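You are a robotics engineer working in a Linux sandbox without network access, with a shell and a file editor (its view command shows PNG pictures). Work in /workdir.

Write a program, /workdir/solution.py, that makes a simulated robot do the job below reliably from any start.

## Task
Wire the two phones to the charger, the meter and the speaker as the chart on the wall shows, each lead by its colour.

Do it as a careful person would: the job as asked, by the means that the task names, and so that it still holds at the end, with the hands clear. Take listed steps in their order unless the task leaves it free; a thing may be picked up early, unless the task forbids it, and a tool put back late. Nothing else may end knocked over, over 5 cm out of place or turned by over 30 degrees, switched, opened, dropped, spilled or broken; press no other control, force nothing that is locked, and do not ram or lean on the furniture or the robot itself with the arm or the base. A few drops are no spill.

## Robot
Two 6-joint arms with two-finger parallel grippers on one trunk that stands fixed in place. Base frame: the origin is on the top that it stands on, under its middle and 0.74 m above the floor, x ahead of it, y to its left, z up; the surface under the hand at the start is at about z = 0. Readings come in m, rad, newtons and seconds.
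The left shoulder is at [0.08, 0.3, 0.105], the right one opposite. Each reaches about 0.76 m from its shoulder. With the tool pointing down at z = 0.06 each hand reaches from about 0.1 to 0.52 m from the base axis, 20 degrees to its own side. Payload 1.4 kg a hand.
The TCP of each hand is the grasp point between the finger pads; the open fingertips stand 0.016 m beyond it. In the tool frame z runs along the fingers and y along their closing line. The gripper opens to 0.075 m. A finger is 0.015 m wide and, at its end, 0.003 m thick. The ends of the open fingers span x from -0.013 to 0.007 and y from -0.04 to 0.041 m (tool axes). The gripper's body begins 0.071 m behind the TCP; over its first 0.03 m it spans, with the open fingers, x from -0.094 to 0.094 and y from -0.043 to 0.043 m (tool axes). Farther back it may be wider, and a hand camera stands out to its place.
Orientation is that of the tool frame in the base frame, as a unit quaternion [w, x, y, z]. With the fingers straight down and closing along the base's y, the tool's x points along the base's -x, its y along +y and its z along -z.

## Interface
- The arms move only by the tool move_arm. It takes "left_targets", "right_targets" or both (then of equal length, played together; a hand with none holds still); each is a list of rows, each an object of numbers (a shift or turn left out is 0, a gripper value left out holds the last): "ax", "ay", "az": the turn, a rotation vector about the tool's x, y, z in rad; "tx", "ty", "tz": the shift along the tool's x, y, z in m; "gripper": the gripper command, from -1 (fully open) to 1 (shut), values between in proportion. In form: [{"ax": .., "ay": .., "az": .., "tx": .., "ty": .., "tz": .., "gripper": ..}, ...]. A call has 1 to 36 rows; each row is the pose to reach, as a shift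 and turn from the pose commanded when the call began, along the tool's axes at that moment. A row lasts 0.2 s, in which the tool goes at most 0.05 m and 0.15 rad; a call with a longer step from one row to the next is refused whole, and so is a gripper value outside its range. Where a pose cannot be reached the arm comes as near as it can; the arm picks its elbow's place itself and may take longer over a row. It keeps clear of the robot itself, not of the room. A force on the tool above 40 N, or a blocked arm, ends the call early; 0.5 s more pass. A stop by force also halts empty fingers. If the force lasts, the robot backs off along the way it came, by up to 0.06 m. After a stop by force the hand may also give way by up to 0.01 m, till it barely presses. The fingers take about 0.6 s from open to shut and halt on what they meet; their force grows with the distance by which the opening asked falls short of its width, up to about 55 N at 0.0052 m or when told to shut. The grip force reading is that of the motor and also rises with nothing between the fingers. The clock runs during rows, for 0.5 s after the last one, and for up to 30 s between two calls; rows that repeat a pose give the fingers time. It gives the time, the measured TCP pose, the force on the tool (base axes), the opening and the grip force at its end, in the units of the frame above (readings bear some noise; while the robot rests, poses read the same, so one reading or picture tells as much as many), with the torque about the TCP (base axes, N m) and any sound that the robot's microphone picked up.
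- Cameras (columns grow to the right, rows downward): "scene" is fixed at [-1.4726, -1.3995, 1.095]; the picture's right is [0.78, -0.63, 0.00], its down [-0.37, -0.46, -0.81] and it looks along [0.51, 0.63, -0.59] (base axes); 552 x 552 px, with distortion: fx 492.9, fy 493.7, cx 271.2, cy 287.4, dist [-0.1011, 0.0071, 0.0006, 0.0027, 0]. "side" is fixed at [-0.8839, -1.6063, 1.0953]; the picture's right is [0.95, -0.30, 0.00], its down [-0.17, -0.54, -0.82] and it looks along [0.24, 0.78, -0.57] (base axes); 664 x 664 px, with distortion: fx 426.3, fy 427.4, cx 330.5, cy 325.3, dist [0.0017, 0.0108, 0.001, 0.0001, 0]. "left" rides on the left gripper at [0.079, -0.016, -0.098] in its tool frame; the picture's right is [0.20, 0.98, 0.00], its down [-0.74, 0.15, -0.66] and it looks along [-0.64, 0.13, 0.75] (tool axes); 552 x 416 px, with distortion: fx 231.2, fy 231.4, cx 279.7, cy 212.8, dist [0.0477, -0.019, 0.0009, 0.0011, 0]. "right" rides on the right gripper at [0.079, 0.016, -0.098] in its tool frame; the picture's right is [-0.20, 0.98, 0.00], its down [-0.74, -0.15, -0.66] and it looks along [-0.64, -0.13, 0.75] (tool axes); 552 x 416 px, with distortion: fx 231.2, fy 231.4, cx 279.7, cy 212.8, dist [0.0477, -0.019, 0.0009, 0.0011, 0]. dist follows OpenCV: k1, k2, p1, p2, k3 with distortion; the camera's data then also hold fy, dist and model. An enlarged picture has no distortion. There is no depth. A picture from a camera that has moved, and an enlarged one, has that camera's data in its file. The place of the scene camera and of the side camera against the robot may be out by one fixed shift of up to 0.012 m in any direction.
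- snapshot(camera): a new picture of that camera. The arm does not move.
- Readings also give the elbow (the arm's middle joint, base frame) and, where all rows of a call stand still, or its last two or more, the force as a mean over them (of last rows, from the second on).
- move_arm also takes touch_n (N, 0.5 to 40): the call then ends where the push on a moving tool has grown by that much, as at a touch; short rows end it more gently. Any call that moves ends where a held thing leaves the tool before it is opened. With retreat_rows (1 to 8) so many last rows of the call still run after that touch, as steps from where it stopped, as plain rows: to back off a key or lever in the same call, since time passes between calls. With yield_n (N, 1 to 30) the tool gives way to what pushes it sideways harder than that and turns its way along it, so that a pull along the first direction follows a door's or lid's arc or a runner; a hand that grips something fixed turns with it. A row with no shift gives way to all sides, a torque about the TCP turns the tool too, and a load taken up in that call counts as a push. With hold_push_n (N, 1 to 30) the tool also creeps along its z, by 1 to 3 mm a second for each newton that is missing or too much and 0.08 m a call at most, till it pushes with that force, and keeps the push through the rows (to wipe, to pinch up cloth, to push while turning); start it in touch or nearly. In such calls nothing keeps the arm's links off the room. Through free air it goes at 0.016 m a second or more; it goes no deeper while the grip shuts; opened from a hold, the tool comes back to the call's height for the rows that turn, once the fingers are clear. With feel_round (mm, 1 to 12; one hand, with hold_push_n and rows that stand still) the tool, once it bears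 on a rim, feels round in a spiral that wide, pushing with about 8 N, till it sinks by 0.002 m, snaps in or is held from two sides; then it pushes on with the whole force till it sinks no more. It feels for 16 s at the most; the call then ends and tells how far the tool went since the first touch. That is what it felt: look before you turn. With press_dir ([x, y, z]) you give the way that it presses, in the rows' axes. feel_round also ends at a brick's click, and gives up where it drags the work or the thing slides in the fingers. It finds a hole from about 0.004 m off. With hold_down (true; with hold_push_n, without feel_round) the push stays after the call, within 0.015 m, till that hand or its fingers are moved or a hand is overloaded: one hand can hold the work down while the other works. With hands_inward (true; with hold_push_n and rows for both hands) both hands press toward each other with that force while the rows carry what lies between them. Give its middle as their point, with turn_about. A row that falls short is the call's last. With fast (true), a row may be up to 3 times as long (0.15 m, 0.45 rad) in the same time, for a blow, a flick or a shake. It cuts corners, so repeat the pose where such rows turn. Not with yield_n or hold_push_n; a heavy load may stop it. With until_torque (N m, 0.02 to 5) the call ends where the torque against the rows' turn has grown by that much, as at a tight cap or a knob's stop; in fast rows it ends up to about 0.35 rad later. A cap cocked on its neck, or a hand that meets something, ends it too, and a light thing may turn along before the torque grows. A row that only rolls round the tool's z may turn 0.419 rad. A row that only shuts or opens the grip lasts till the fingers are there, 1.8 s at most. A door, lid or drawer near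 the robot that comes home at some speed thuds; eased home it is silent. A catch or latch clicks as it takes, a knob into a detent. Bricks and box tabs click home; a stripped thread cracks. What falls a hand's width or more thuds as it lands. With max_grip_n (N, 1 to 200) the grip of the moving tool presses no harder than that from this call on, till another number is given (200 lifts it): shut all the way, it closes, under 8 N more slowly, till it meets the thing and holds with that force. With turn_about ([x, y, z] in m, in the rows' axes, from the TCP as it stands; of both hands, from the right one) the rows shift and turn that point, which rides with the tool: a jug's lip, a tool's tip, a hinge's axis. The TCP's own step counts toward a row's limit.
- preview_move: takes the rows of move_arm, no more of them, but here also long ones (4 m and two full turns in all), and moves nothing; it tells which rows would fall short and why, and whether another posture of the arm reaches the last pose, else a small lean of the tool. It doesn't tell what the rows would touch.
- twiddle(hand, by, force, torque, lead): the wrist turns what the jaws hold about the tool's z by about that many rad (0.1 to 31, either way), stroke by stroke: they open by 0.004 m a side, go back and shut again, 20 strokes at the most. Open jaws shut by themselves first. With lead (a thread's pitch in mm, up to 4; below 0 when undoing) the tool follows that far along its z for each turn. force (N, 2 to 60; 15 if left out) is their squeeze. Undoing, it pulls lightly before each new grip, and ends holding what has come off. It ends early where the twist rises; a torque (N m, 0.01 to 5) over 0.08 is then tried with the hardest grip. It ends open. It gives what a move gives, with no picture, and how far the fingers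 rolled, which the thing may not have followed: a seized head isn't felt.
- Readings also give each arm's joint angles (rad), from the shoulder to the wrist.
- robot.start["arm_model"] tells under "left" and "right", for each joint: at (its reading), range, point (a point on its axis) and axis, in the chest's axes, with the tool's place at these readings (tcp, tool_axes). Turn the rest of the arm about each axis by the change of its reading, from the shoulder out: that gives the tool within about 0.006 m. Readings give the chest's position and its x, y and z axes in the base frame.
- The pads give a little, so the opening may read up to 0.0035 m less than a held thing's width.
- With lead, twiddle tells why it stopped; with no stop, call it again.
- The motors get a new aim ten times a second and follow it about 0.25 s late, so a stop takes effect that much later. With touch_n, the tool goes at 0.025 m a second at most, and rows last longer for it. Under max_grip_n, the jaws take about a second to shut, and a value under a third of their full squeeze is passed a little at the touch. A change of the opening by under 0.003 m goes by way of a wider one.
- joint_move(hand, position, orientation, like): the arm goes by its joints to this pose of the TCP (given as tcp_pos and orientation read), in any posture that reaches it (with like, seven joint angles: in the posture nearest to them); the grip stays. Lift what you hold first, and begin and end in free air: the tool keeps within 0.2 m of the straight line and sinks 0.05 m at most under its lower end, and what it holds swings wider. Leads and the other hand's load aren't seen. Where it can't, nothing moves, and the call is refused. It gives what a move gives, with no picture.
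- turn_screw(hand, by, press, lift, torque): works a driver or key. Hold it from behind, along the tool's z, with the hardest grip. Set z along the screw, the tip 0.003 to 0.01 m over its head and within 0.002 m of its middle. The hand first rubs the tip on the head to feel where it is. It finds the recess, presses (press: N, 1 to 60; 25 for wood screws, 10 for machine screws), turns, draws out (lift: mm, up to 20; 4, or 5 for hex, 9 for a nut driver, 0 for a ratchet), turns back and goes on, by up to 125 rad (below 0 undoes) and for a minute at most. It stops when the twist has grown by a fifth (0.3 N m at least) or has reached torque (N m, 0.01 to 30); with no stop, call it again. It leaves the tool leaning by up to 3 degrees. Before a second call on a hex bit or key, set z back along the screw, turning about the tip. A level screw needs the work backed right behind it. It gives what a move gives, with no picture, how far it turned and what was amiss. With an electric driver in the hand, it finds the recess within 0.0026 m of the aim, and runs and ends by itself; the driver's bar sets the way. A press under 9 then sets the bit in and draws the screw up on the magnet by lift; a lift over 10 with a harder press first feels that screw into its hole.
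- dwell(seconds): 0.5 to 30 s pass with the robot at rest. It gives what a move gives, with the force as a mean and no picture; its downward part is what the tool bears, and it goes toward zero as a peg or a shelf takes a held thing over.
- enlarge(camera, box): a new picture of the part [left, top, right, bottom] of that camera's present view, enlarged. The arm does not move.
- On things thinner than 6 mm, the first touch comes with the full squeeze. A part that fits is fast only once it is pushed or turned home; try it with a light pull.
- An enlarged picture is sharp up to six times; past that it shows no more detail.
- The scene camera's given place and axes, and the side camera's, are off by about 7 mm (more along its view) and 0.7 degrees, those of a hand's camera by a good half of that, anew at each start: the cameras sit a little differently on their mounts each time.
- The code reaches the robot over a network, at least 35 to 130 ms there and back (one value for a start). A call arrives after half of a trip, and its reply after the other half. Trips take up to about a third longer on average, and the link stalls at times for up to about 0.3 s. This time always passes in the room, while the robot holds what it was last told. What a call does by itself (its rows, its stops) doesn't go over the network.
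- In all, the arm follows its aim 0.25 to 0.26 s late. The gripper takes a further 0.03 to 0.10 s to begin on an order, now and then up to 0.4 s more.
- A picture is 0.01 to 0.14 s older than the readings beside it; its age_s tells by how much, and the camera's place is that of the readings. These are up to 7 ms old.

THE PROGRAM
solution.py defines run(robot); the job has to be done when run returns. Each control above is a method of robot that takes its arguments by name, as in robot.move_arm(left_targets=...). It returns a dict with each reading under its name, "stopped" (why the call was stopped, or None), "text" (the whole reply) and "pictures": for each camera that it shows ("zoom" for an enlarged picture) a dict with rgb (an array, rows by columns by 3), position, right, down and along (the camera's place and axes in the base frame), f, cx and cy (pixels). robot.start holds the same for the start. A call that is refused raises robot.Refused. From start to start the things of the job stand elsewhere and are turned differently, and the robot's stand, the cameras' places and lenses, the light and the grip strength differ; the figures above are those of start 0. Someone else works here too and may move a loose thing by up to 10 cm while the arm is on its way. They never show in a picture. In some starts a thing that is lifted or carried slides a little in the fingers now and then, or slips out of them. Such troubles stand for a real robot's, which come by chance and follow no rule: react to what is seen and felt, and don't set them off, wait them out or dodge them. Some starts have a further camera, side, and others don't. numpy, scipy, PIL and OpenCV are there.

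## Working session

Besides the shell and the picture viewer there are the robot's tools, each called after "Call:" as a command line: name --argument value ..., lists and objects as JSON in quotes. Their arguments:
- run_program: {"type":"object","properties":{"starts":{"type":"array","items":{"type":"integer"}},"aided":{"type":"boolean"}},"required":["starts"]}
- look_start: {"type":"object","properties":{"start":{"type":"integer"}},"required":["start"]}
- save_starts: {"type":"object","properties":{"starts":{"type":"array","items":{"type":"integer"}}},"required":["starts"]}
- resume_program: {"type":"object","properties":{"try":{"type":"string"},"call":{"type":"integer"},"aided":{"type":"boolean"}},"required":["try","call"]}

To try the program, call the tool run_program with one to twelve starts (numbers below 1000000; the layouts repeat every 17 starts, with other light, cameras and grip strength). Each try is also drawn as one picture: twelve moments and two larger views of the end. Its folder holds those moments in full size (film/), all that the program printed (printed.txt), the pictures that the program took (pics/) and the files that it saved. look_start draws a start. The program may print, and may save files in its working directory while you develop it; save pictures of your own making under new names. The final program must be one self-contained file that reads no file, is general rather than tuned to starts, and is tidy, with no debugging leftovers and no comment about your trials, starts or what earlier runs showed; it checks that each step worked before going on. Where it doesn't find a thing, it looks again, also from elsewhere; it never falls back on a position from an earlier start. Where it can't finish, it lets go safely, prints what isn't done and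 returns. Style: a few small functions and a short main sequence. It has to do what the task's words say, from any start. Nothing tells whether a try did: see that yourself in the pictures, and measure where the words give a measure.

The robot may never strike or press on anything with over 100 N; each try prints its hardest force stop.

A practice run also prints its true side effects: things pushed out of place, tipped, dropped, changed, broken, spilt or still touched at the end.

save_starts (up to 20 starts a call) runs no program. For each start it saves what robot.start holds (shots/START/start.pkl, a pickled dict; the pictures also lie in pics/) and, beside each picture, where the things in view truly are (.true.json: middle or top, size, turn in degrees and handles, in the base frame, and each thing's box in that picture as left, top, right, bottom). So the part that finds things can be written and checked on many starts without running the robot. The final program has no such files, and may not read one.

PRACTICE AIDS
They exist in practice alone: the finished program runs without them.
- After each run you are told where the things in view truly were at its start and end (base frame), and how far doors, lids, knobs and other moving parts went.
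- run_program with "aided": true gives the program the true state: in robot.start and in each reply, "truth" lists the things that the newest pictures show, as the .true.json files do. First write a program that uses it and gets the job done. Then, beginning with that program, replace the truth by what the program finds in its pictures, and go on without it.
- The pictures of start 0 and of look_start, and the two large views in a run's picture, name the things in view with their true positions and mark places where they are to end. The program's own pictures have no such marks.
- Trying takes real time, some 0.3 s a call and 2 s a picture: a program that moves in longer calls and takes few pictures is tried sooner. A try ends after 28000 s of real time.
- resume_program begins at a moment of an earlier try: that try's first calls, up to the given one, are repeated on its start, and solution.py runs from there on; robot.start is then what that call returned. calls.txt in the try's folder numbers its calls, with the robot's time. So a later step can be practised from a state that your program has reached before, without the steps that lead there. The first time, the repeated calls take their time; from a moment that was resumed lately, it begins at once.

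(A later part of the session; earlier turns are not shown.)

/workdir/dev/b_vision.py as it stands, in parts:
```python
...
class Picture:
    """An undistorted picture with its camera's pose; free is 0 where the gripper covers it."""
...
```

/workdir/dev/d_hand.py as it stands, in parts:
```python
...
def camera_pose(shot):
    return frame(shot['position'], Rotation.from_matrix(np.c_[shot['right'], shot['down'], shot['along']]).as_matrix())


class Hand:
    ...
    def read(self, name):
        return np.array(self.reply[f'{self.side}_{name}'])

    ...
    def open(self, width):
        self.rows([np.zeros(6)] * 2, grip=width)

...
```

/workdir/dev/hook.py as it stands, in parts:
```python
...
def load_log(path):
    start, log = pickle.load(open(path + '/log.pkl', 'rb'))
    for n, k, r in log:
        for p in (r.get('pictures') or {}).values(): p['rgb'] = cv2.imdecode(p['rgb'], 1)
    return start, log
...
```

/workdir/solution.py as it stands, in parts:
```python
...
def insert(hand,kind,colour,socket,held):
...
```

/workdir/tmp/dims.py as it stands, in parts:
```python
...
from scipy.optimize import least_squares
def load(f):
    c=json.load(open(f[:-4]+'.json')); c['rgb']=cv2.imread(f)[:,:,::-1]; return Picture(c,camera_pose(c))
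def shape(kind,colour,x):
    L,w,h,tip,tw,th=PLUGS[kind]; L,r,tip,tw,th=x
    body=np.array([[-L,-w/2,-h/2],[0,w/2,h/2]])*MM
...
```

View /workdir/tmp/a.png

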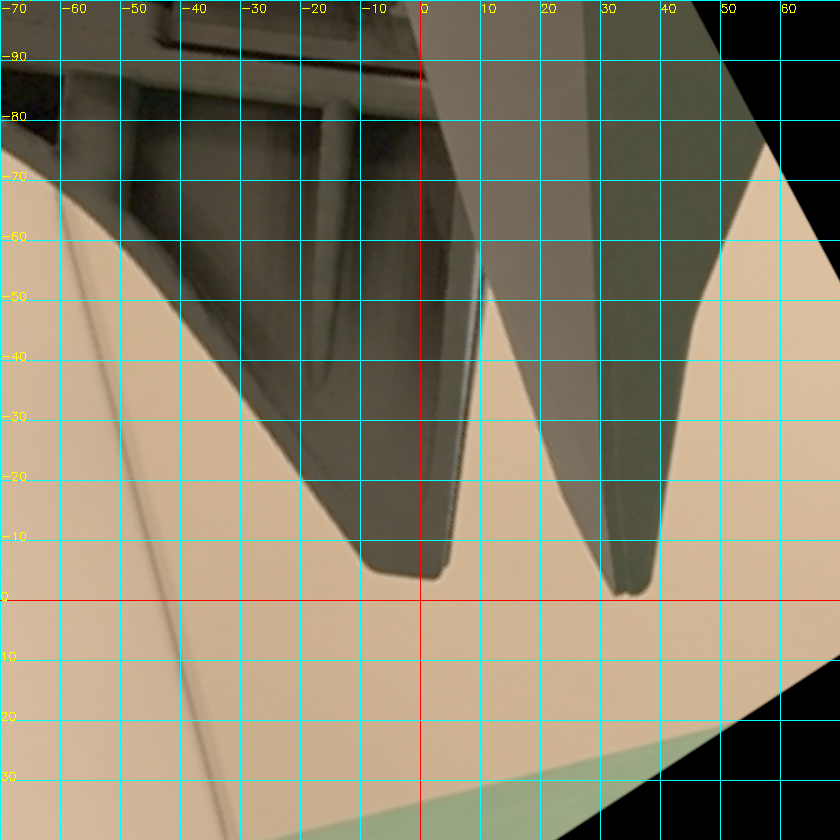

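```bash
cd /workdir && ls runs/010_start0/pics | head -30 | tr '\n' ' '; sed -n 15,22p runs/010_start0/calls.txt | cut -c1-150; ls runs/010_start0/pics | wc -l
```

```text
000_left.json 000_left.png 000_right.json 000_right.png 000_scene.json 000_scene.png 000_side.json 000_side.png 004_zoom.json 004_zoom.png 006_zoom.json 006_zoom.png 009_zoom.json 009_zoom.png 011_zoom.json 011_zoom.png 013_zoom.json 013_zoom.png 016_zoom.json 016_zoom.png 018_zoom.json 018_zoom.png 020_zoom.json 020_zoom.png 023_zoom.json 023_zoom.png 025_zoom.json 025_zoom.png 030_zoom.json 030_zoom.png 15 20.0 s enlarge
16 21.8 s move_arm
17 21.9 s enlarge
18 23.7 s move_arm
19 23.7 s enlarge
20 25.4 s move_arm
21 25.4 s enlarge
22 26.6 s move_arm
206
```

```bash
cd /workdir && python3 - <<'EOF'
s=open('tmp/dims.py').read()
s=s.replace("def load(f):\n","def load(f):\n    if '010' in f:\n        c=load_log('runs/010_start0')[1][int(f[-12:-9])-1][2]['pictures']['zoom']; return Picture(c,camera_pose(c))\n")
open('tmp/dims.py','w').write(s)
EOF
python3 tmp/dims.py
```

```text
A 010 019_zoom.png [(0.06, 26.0, 2), (0.06, 26.0, 2.5), (0.08, 25.5, 1.5), (0.09, 25.5, 2), (0.09, 26.5, 2.5)]
A 006 045_zoom.png [(0.26, 25.5, 1.5), (0.27, 25.0, 1), (0.27, 25.0, 1.5), (0.29, 29.0, 2.5), (0.3, 29.0, 2)]
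barrel 006 016_zoom.png [(0.07, 25.0, 2), (0.07, 25.5, 2.5), (0.07, 25.5, 2), (0.08, 25.0, 1.5), (0.09, 26.0, 2.5)]
barrel 006 018_zoom.png [(0.15, 25.5, 1.5), (0.16, 26.0, 1.5), (0.17, 25.5, 2.5), (0.17, 26.5, 1.5), (0.17, 25.0, 2)]
jack 010 131_zoom.png [(1.71, 28.5, 1.5), (1.71, 28.5, 1), (1.72, 29.0, 1.5), (1.73, 29.5, 1.5), (1.73, 29.5, 2.5)]
jack 006 025_zoom.png [(1.39, 29.5, 2.5), (1.39, 30.0, 2.5), (1.4, 28.5, 2.5), (1.4, 28.0, 2), (1.41, 29.0, 2.5)]
C 010 075_zoom.png [(0.06, 25.5, 1.5), (0.06, 25.5, 2), (0.07, 26.0, 1.5), (0.07, 26.0, 2), (0.08, 25.5, 2.5)]
```

View /workdir/tmp/a.png

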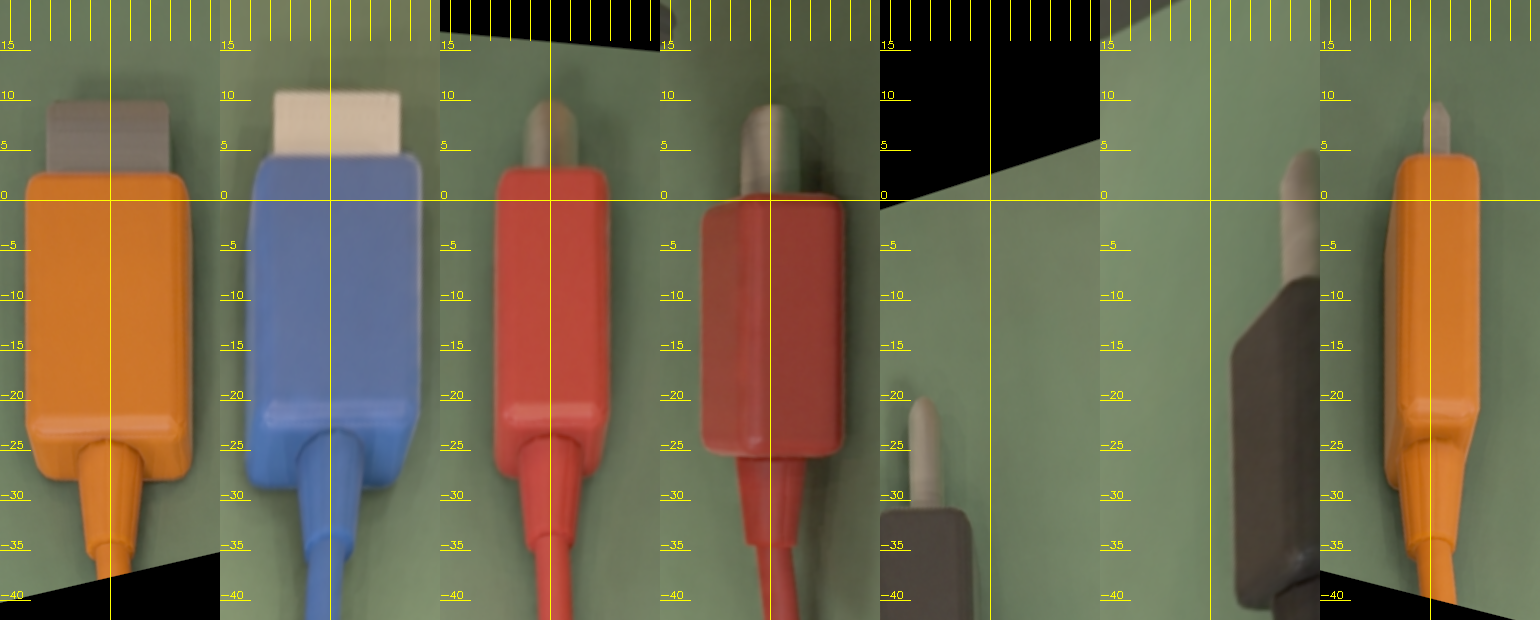

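```bash
cd /workdir
cat > tmp/col3.py <<'EOF'
import cv2,numpy as np,json,glob
np.set_printoptions(suppress=True,precision=2,linewidth=200)
out={}
for s in range(17):
  for h in('left','right'):
    im=cv2.imread(f'shots/{s}/pics/000_{h}.png')[:,:,::-1].astype(np.float32)/255; im=cv2.GaussianBlur(im,(0,0),.7)
    hsv=cv2.cvtColor(im,cv2.COLOR_RGB2HSV); g=(hsv[...,0]>62)&(hsv[...,0]<150)&(hsv[...,1]>.2); g[190:]=0
    t=np.median(im[g],0); th=cv2.cvtColor(t[None,None],cv2.COLOR_RGB2HSV)[0,0]
    bal=im/t*np.array([.3,.4,.26],np.float32); hb=cv2.cvtColor(bal,cv2.COLOR_RGB2HSV)
    line=f'{s} {h} {th} tab-spread {np.percentile(hb[g],[3,97],axis=0).T.ravel()}'
    for th_ in json.load(open(f'shots/{s}/pics/000_{h}.true.json'))['things']:
        if 'box' in th_ and 'plug' in th_['name']:
            l,tp,r,b=th_['box']; x,y=(l+r)//2,(tp+b)//2
            if 3<x<548 and 3<y<180: out.setdefault(th_['name'],[]).append(np.r_[s,hsv[y,x],hb[y,x],bal[y,x]])
    print(line)
for k,v in out.items(): print(k); print(np.array(v)[:16])
EOF
python3 tmp/col3.py
```

```text
0 left [92.83  0.34  0.35] tab-spread [ 97.23 106.24   0.33   0.37   0.3    0.47]
0 right [84.7   0.36  0.52] tab-spread [ 95.27 106.89   0.33   0.36   0.27   0.45]
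1 left [98.04  0.34  0.41] tab-spread [ 96.9  106.16   0.33   0.36   0.3    0.45]
1 right [97.54  0.33  0.49] tab-spread [ 94.86 107.78   0.31   0.36   0.24   0.48]
2 left [94.46  0.34  0.53] tab-spread [ 93.   106.3    0.32   0.36   0.24   0.44]
2 right [99.01  0.33  0.42] tab-spread [ 96.4  106.06   0.33   0.36   0.25   0.46]
3 left [99.67  0.32  0.45] tab-spread [ 96.52 105.99   0.32   0.36   0.29   0.47]
3 right [92.15  0.33  0.49] tab-spread [ 97.57 106.94   0.33   0.37   0.26   0.46]
4 left [89.76  0.32  0.42] tab-spread [ 97.54 106.99   0.31   0.38   0.31   0.45]
4 right [100.8    0.31   0.42] tab-spread [ 94.5  107.84   0.32   0.37   0.26   0.46]
5 left [94.61  0.31  0.43] tab-spread [ 97.34 105.67   0.34   0.36   0.3    0.45]
5 right [87.49  0.35  0.42] tab-spread [ 93.87 106.95   0.32   0.36   0.26   0.45]
6 left [93.58  0.35  0.44] tab-spread [ 97.07 106.57   0.33   0.36   0.25   0.44]
6 right [102.44   0.34   0.37] tab-spread [ 91.89 106.62   0.31   0.36   0.2    0.45]
7 left [98.89  0.34  0.51] tab-spread [ 95.26 106.45   0.33   0.36   0.28   0.44]
7 right [108.69   0.31   0.42] tab-spread [ 96.01 107.25   0.31   0.36   0.25   0.49]
8 left [100.4    0.33   0.51] tab-spread [ 94.92 106.21   0.33   0.37   0.29   0.5 ]
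8 right [94.38  0.35  0.41] tab-spread [ 92.26 107.35   0.31   0.37   0.25   0.46]
9 left [95.65  0.35  0.39] tab-spread [ 95.39 105.66   0.33   0.37   0.27   0.46]
9 right [90.71  0.35  0.39] tab-spread [ 95.73 108.05   0.32   0.37   0.25   0.45]
10 left [80.82  0.36  0.45] tab-spread [ 94.83 106.48   0.33   0.36   0.23   0.44]
10 right [103.42   0.38   0.14] tab-spread [ 86.9  108.73   0.31   0.44   0.16   0.49]
11 left [94.1   0.35  0.57] tab-spread [ 95.74 106.03   0.33   0.36   0.25   0.45]
11 right [101.73   0.34   0.5 ] tab-spread [ 88.66 105.82   0.3    0.36   0.21   0.48]
12 left [98.61  0.35  0.35] tab-spread [ 96.07 106.14   0.33   0.36   0.27   0.44]
12 right [103.58   0.34   0.42] tab-spread [ 89.23 105.66   0.31   0.36   0.21   0.47]
13 left [92.76  0.35  0.41] tab-spread [ 95.5  105.58   0.33   0.36   0.28   0.45]
13 right [111.52   0.31   0.39] tab-spread [ 94.   107.86   0.31   0.36   0.25   0.47]
14 left [98.2   0.34  0.48] tab-spread [ 95.96 105.39   0.33   0.36   0.3    0.47]
14 right [102.54   0.33   0.44] tab-spread [ 94.92 107.27   0.32   0.36   0.26   0.47]
15 left [107.54   0.29   0.38] tab-spread [ 96.07 106.41   0.33   0.37   0.27   0.45]
15 right [114.12   0.28   0.44] tab-spread [ 94.72 107.79   0.32   0.37   0.26   0.45]
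16 left [100.02   0.32   0.4 ] tab-spread [ 97.09 106.75   0.32   0.37   0.28   0.45]
16 right [93.08  0.34  0.49] tab-spread [ 91.65 106.97   0.32   0.37   0.2    0.46]
black plug
[[ 0.   28.09  0.31  0.17 38.12  0.26  0.18  0.18  0.16  0.13]
 [ 0.   31.42  0.29  0.17 43.22  0.24  0.18  0.18  0.17  0.13]
 [ 1.   44.79  0.25  0.46 54.66  0.23  0.43  0.43  0.42  0.33]
 [ 2.   30.5   0.29  0.21 41.19  0.25  0.15  0.15  0.14  0.11]
 [ 2.   30.22  0.29  0.22 40.74  0.25  0.15  0.15  0.14  0.11]
 [ 3.   29.72  0.23  0.24 40.73  0.23  0.2   0.2   0.19  0.16]
 [ 3.   28.81  0.22  0.23 40.4   0.21  0.19  0.19  0.18  0.15]
 [ 5.   26.74  0.29  0.23 41.21  0.27  0.19  0.19  0.17  0.14]
 [ 5.   28.97  0.27  0.16 45.72  0.24  0.13  0.13  0.13  0.1 ]
 [ 6.   36.43  0.31  0.17 45.59  0.26  0.15  0.15  0.14  0.11]
 [ 6.   34.79  0.32  0.19 43.26  0.27  0.16  0.16  0.15  0.12]
 [ 7.   73.83  0.31  0.28 80.21  0.32  0.22  0.19  0.22  0.15]
 [ 8.   31.58  0.22  0.22 40.01  0.21  0.17  0.17  0.15  0.13]
 [ 8.   32.21  0.22  0.23 40.52  0.21  0.17  0.17  0.16  0.14]
 [ 9.   30.83  0.34  0.17 37.14  0.3   0.16  0.16  0.15  0.12]
 [ 9.   34.03  0.3   0.2  41.79  0.27  0.2   0.2   0.18  0.14]]
orange plug
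[[ 0.   21.28  0.82  0.68 23.59  0.81  0.72  0.72  0.37  0.14]
 [ 1.   22.91  0.83  0.8  24.34  0.82  0.74  0.74  0.38  0.13]
 [ 1.   23.31  0.85  0.79 24.71  0.85  0.74  0.74  0.37  0.11]
 [ 2.   22.25  0.87  0.99 24.29  0.86  0.69  0.69  0.33  0.09]
 [ 2.   22.82  0.87  1.   24.91  0.86  0.7   0.7   0.35  0.1 ]
 [ 3.   22.77  0.82  0.91 24.5   0.82  0.76  0.76  0.39  0.14]
 [ 4.   20.46  0.87  0.88 23.57  0.86  0.75  0.75  0.35  0.1 ]
 [ 4.   20.4   0.88  0.88 23.48  0.87  0.74  0.74  0.35  0.1 ]
 [ 7.   22.66  0.87  0.96 23.88  0.87  0.71  0.71  0.34  0.1 ]
 [ 7.   23.37  0.87  0.98 24.63  0.87  0.73  0.73  0.36  0.1 ]
 [ 8.   23.81  0.77  0.95 25.23  0.77  0.72  0.72  0.4   0.17]
 [ 8.   23.38  0.83  0.95 24.61  0.83  0.72  0.72  0.37  0.13]
 [ 9.   21.15  0.89  0.84 22.58  0.88  0.81  0.81  0.36  0.1 ]
 [ 9.   21.36  0.9   0.85 22.77  0.9   0.82  0.82  0.36  0.08]
 [10.   19.37  0.88  0.99 22.97  0.86  0.75  0.75  0.36  0.11]
 [10.   20.5   0.87  1.   24.38  0.84  0.76  0.76  0.38  0.12]]
blue plug
[[  0.   223.74   0.53   0.64 220.02   0.59   0.49   0.2    0.3    0.49]
 [  0.   225.57   0.5    0.52 221.1    0.56   0.4    0.18   0.25   0.4 ]
 [  1.   222.06   0.59   0.71 219.35   0.6    0.56   0.22   0.34   0.56]
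 [  1.   222.55   0.59   0.68 219.82   0.6    0.54   0.22   0.32   0.54]
 [  3.    34.19   0.32   0.7   48.88   0.28   0.53   0.53   0.5    0.38]
 [  5.    31.55   0.4    0.55  42.86   0.32   0.46   0.46   0.42   0.31]
 [  6.   221.17   0.6    0.52 220.62   0.6    0.55   0.22   0.33   0.55]
 [  7.   220.87   0.66   0.61 219.15   0.63   0.55   0.2    0.32   0.55]
 [  7.   221.24   0.66   0.61 219.56   0.63   0.55   0.2    0.32   0.55]
 [  8.   221.9    0.62   0.52 220.49   0.64   0.51   0.18   0.29   0.51]
 [  8.   221.68   0.59   0.48 220.14   0.62   0.47   0.18   0.28   0.47]
 [  9.   224.77   0.39   0.3  219.18   0.44   0.31   0.17   0.22   0.31]
 [  9.   223.52   0.56   0.51 220.62   0.6    0.53   0.21   0.31   0.53]
 [ 13.   221.46   0.64   0.59 219.79   0.61   0.57   0.22   0.34   0.57]
 [ 13.   222.1    0.62   0.54 220.48   0.59   0.52   0.21   0.31   0.52]
 [ 14.   220.96   0.61   0.65 219.36   0.61   0.58   0.22   0.34   0.58]]
red plug
[[ 1.    4.77  0.8   0.64  5.29  0.79  0.59  0.59  0.16  0.12]
 [ 2.    5.44  0.79  0.89  6.26  0.78  0.62  0.62  0.19  0.14]
 [ 3.    4.74  0.78  0.67  5.72  0.78  0.56  0.56  0.17  0.13]
 [ 7.    5.29  0.77  0.86  5.93  0.76  0.64  0.64  0.2   0.15]
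 [ 7.    4.64  0.8   0.51  5.18  0.79  0.38  0.38  0.1   0.08]
 [ 9.    5.13  0.8   0.69  5.57  0.79  0.67  0.67  0.19  0.14]
 [12.    6.11  0.79  0.65  6.33  0.78  0.71  0.71  0.21  0.15]
 [12.    5.95  0.8   0.63  6.15  0.8   0.69  0.69  0.2   0.14]
 [14.    5.36  0.81  0.81  5.89  0.8   0.65  0.65  0.18  0.13]]
purple plug
[[  3.   293.24   0.51   0.6  286.3    0.49   0.48   0.42   0.24   0.48]
 [  4.   287.29   0.5    0.51 287.31   0.47   0.46   0.41   0.25   0.46]
 [  5.   300.08   0.51   0.48 287.24   0.51   0.45   0.41   0.22   0.45]
 [  5.   304.05   0.5    0.47 290.34   0.48   0.44   0.4    0.23   0.44]
 [  8.   294.49   0.5    0.5  287.19   0.5    0.49   0.44   0.25   0.49]
 [  8.   294.15   0.49   0.51 286.85   0.5    0.5    0.44   0.25   0.5 ]
 [ 13.   280.7    0.53   0.5  288.1    0.5    0.48   0.43   0.24   0.48]
 [ 13.   281.82   0.53   0.49 289.43   0.49   0.48   0.43   0.24   0.48]
 [ 14.   287.76   0.51   0.55 288.44   0.49   0.48   0.44   0.25   0.48]
 [ 15.   276.94   0.54   0.55 285.52   0.49   0.46   0.41   0.24   0.46]
 [ 15.   279.15   0.53   0.54 288.38   0.48   0.45   0.41   0.24   0.45]
 [ 16.   296.84   0.53   0.52 289.65   0.53   0.41   0.38   0.2    0.41]]
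```

```bash
cd /workdir && cat > tmp/col4.py <<'EOF'
import sys; sys.path.insert(0,'.')
from solution import *
st,log=load_log('runs/010_start0'); o=[]
for i,(n,k,r) in enumerate(log):
    if n=='enlarge':
        im=cv2.GaussianBlur(r['pictures']['zoom']['rgb'].astype(np.float32)/255,(0,0),.7); hsv=cv2.cvtColor(im,cv2.COLOR_RGB2HSV); g=(hsv[...,0]>62)&(hsv[...,0]<150)&(hsv[...,1]>.2)&(hsv[...,2]>.15)
        if g.mean()>.05: t=np.median(im[g],0); o.append('%d:%.2f %.2f %.2f'%(i+1,t[0]/t[1],t[2]/t[1],t[1]))
print(' | '.join(o[:45]))
import glob
ims=[]
for s,f in ((0,'runs/010_start0'),):
  for i in (7,17,140,163,126,33):
    im=log[i-1][2]['pictures']['zoom']['rgb'].astype(np.float32)/255
    g0=cv2.GaussianBlur(log[16][2]['pictures']['zoom']['rgb'].astype(np.float32)/255,(0,0),.7); hsv=cv2.cvtColor(g0,cv2.COLOR_RGB2HSV); g=(hsv[...,0]>62)&(hsv[...,0]<150)&(hsv[...,1]>.2)&(hsv[...,2]>.15); t=np.median(g0[g],0)
    b=cv2.GaussianBlur(im/t*np.float32([.27,.4,.32]),(0,0),.7); h=cv2.cvtColor(b,cv2.COLOR_RGB2HSV)
    v=np.ascontiguousarray(np.rot90((np.clip(b,0,1)**.8*255).astype(np.uint8)[:,:,::-1],2)); h=np.rot90(h,2)
    for y in range(20,410,38):
        for x in range(20,540,66):
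            cv2.circle(v,(x,y),2,(0,0,255),-1); cv2.putText(v,'%d %d %d'%(h[y,x,0],h[y,x,1]*100,h[y,x,2]*100),(x-16,y+12),0,.3,(0,255,255) if h[y,x,2]<.5 else (0,0,0))
    ims.append(v[:417,:552])
cv2.imwrite('tmp/a.png',np.vstack([np.hstack(ims[i:i+2]) for i in (0,2,4)]))
EOF
python3 tmp/col4.py
```

```text
5:0.81 0.65 0.28 | 7:0.82 0.65 0.29 | 9:0.81 0.65 0.31 | 11:0.82 0.66 0.32 | 13:0.81 0.66 0.33 | 15:0.81 0.64 0.27 | 17:0.81 0.65 0.31 | 19:0.82 0.66 0.31 | 21:0.82 0.64 0.26 | 25:0.82 0.65 0.28 | 28:0.82 0.65 0.32 | 30:0.83 0.65 0.27 | 32:0.85 0.65 0.23 | 35:0.84 0.64 0.21 | 38:0.84 0.64 0.22 | 41:0.84 0.65 0.24 | 44:0.84 0.64 0.22 | 48:0.84 0.64 0.23 | 51:0.85 0.65 0.24 | 54:0.85 0.65 0.25 | 57:0.84 0.64 0.22 | 60:0.84 0.64 0.21 | 63:0.84 0.64 0.23 | 66:0.84 0.65 0.24 | 73:0.81 0.65 0.34 | 75:0.81 0.65 0.31 | 77:0.83 0.64 0.26 | 81:0.85 0.65 0.25 | 84:0.83 0.65 0.31 | 86:0.82 0.66 0.31 | 88:0.82 0.65 0.30 | 91:0.81 0.64 0.28 | 94:0.81 0.64 0.28 | 97:0.81 0.64 0.27 | 100:0.81 0.64 0.28 | 104:0.81 0.63 0.26 | 107:0.81 0.64 0.28 | 110:0.81 0.64 0.28 | 113:0.81 0.64 0.28 | 116:0.81 0.64 0.29 | 119:0.81 0.64 0.28 | 122:0.81 0.64 0.29 | 129:0.81 0.65 0.32 | 131:0.80 0.65 0.32 | 133:0.81 0.66 0.33
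```

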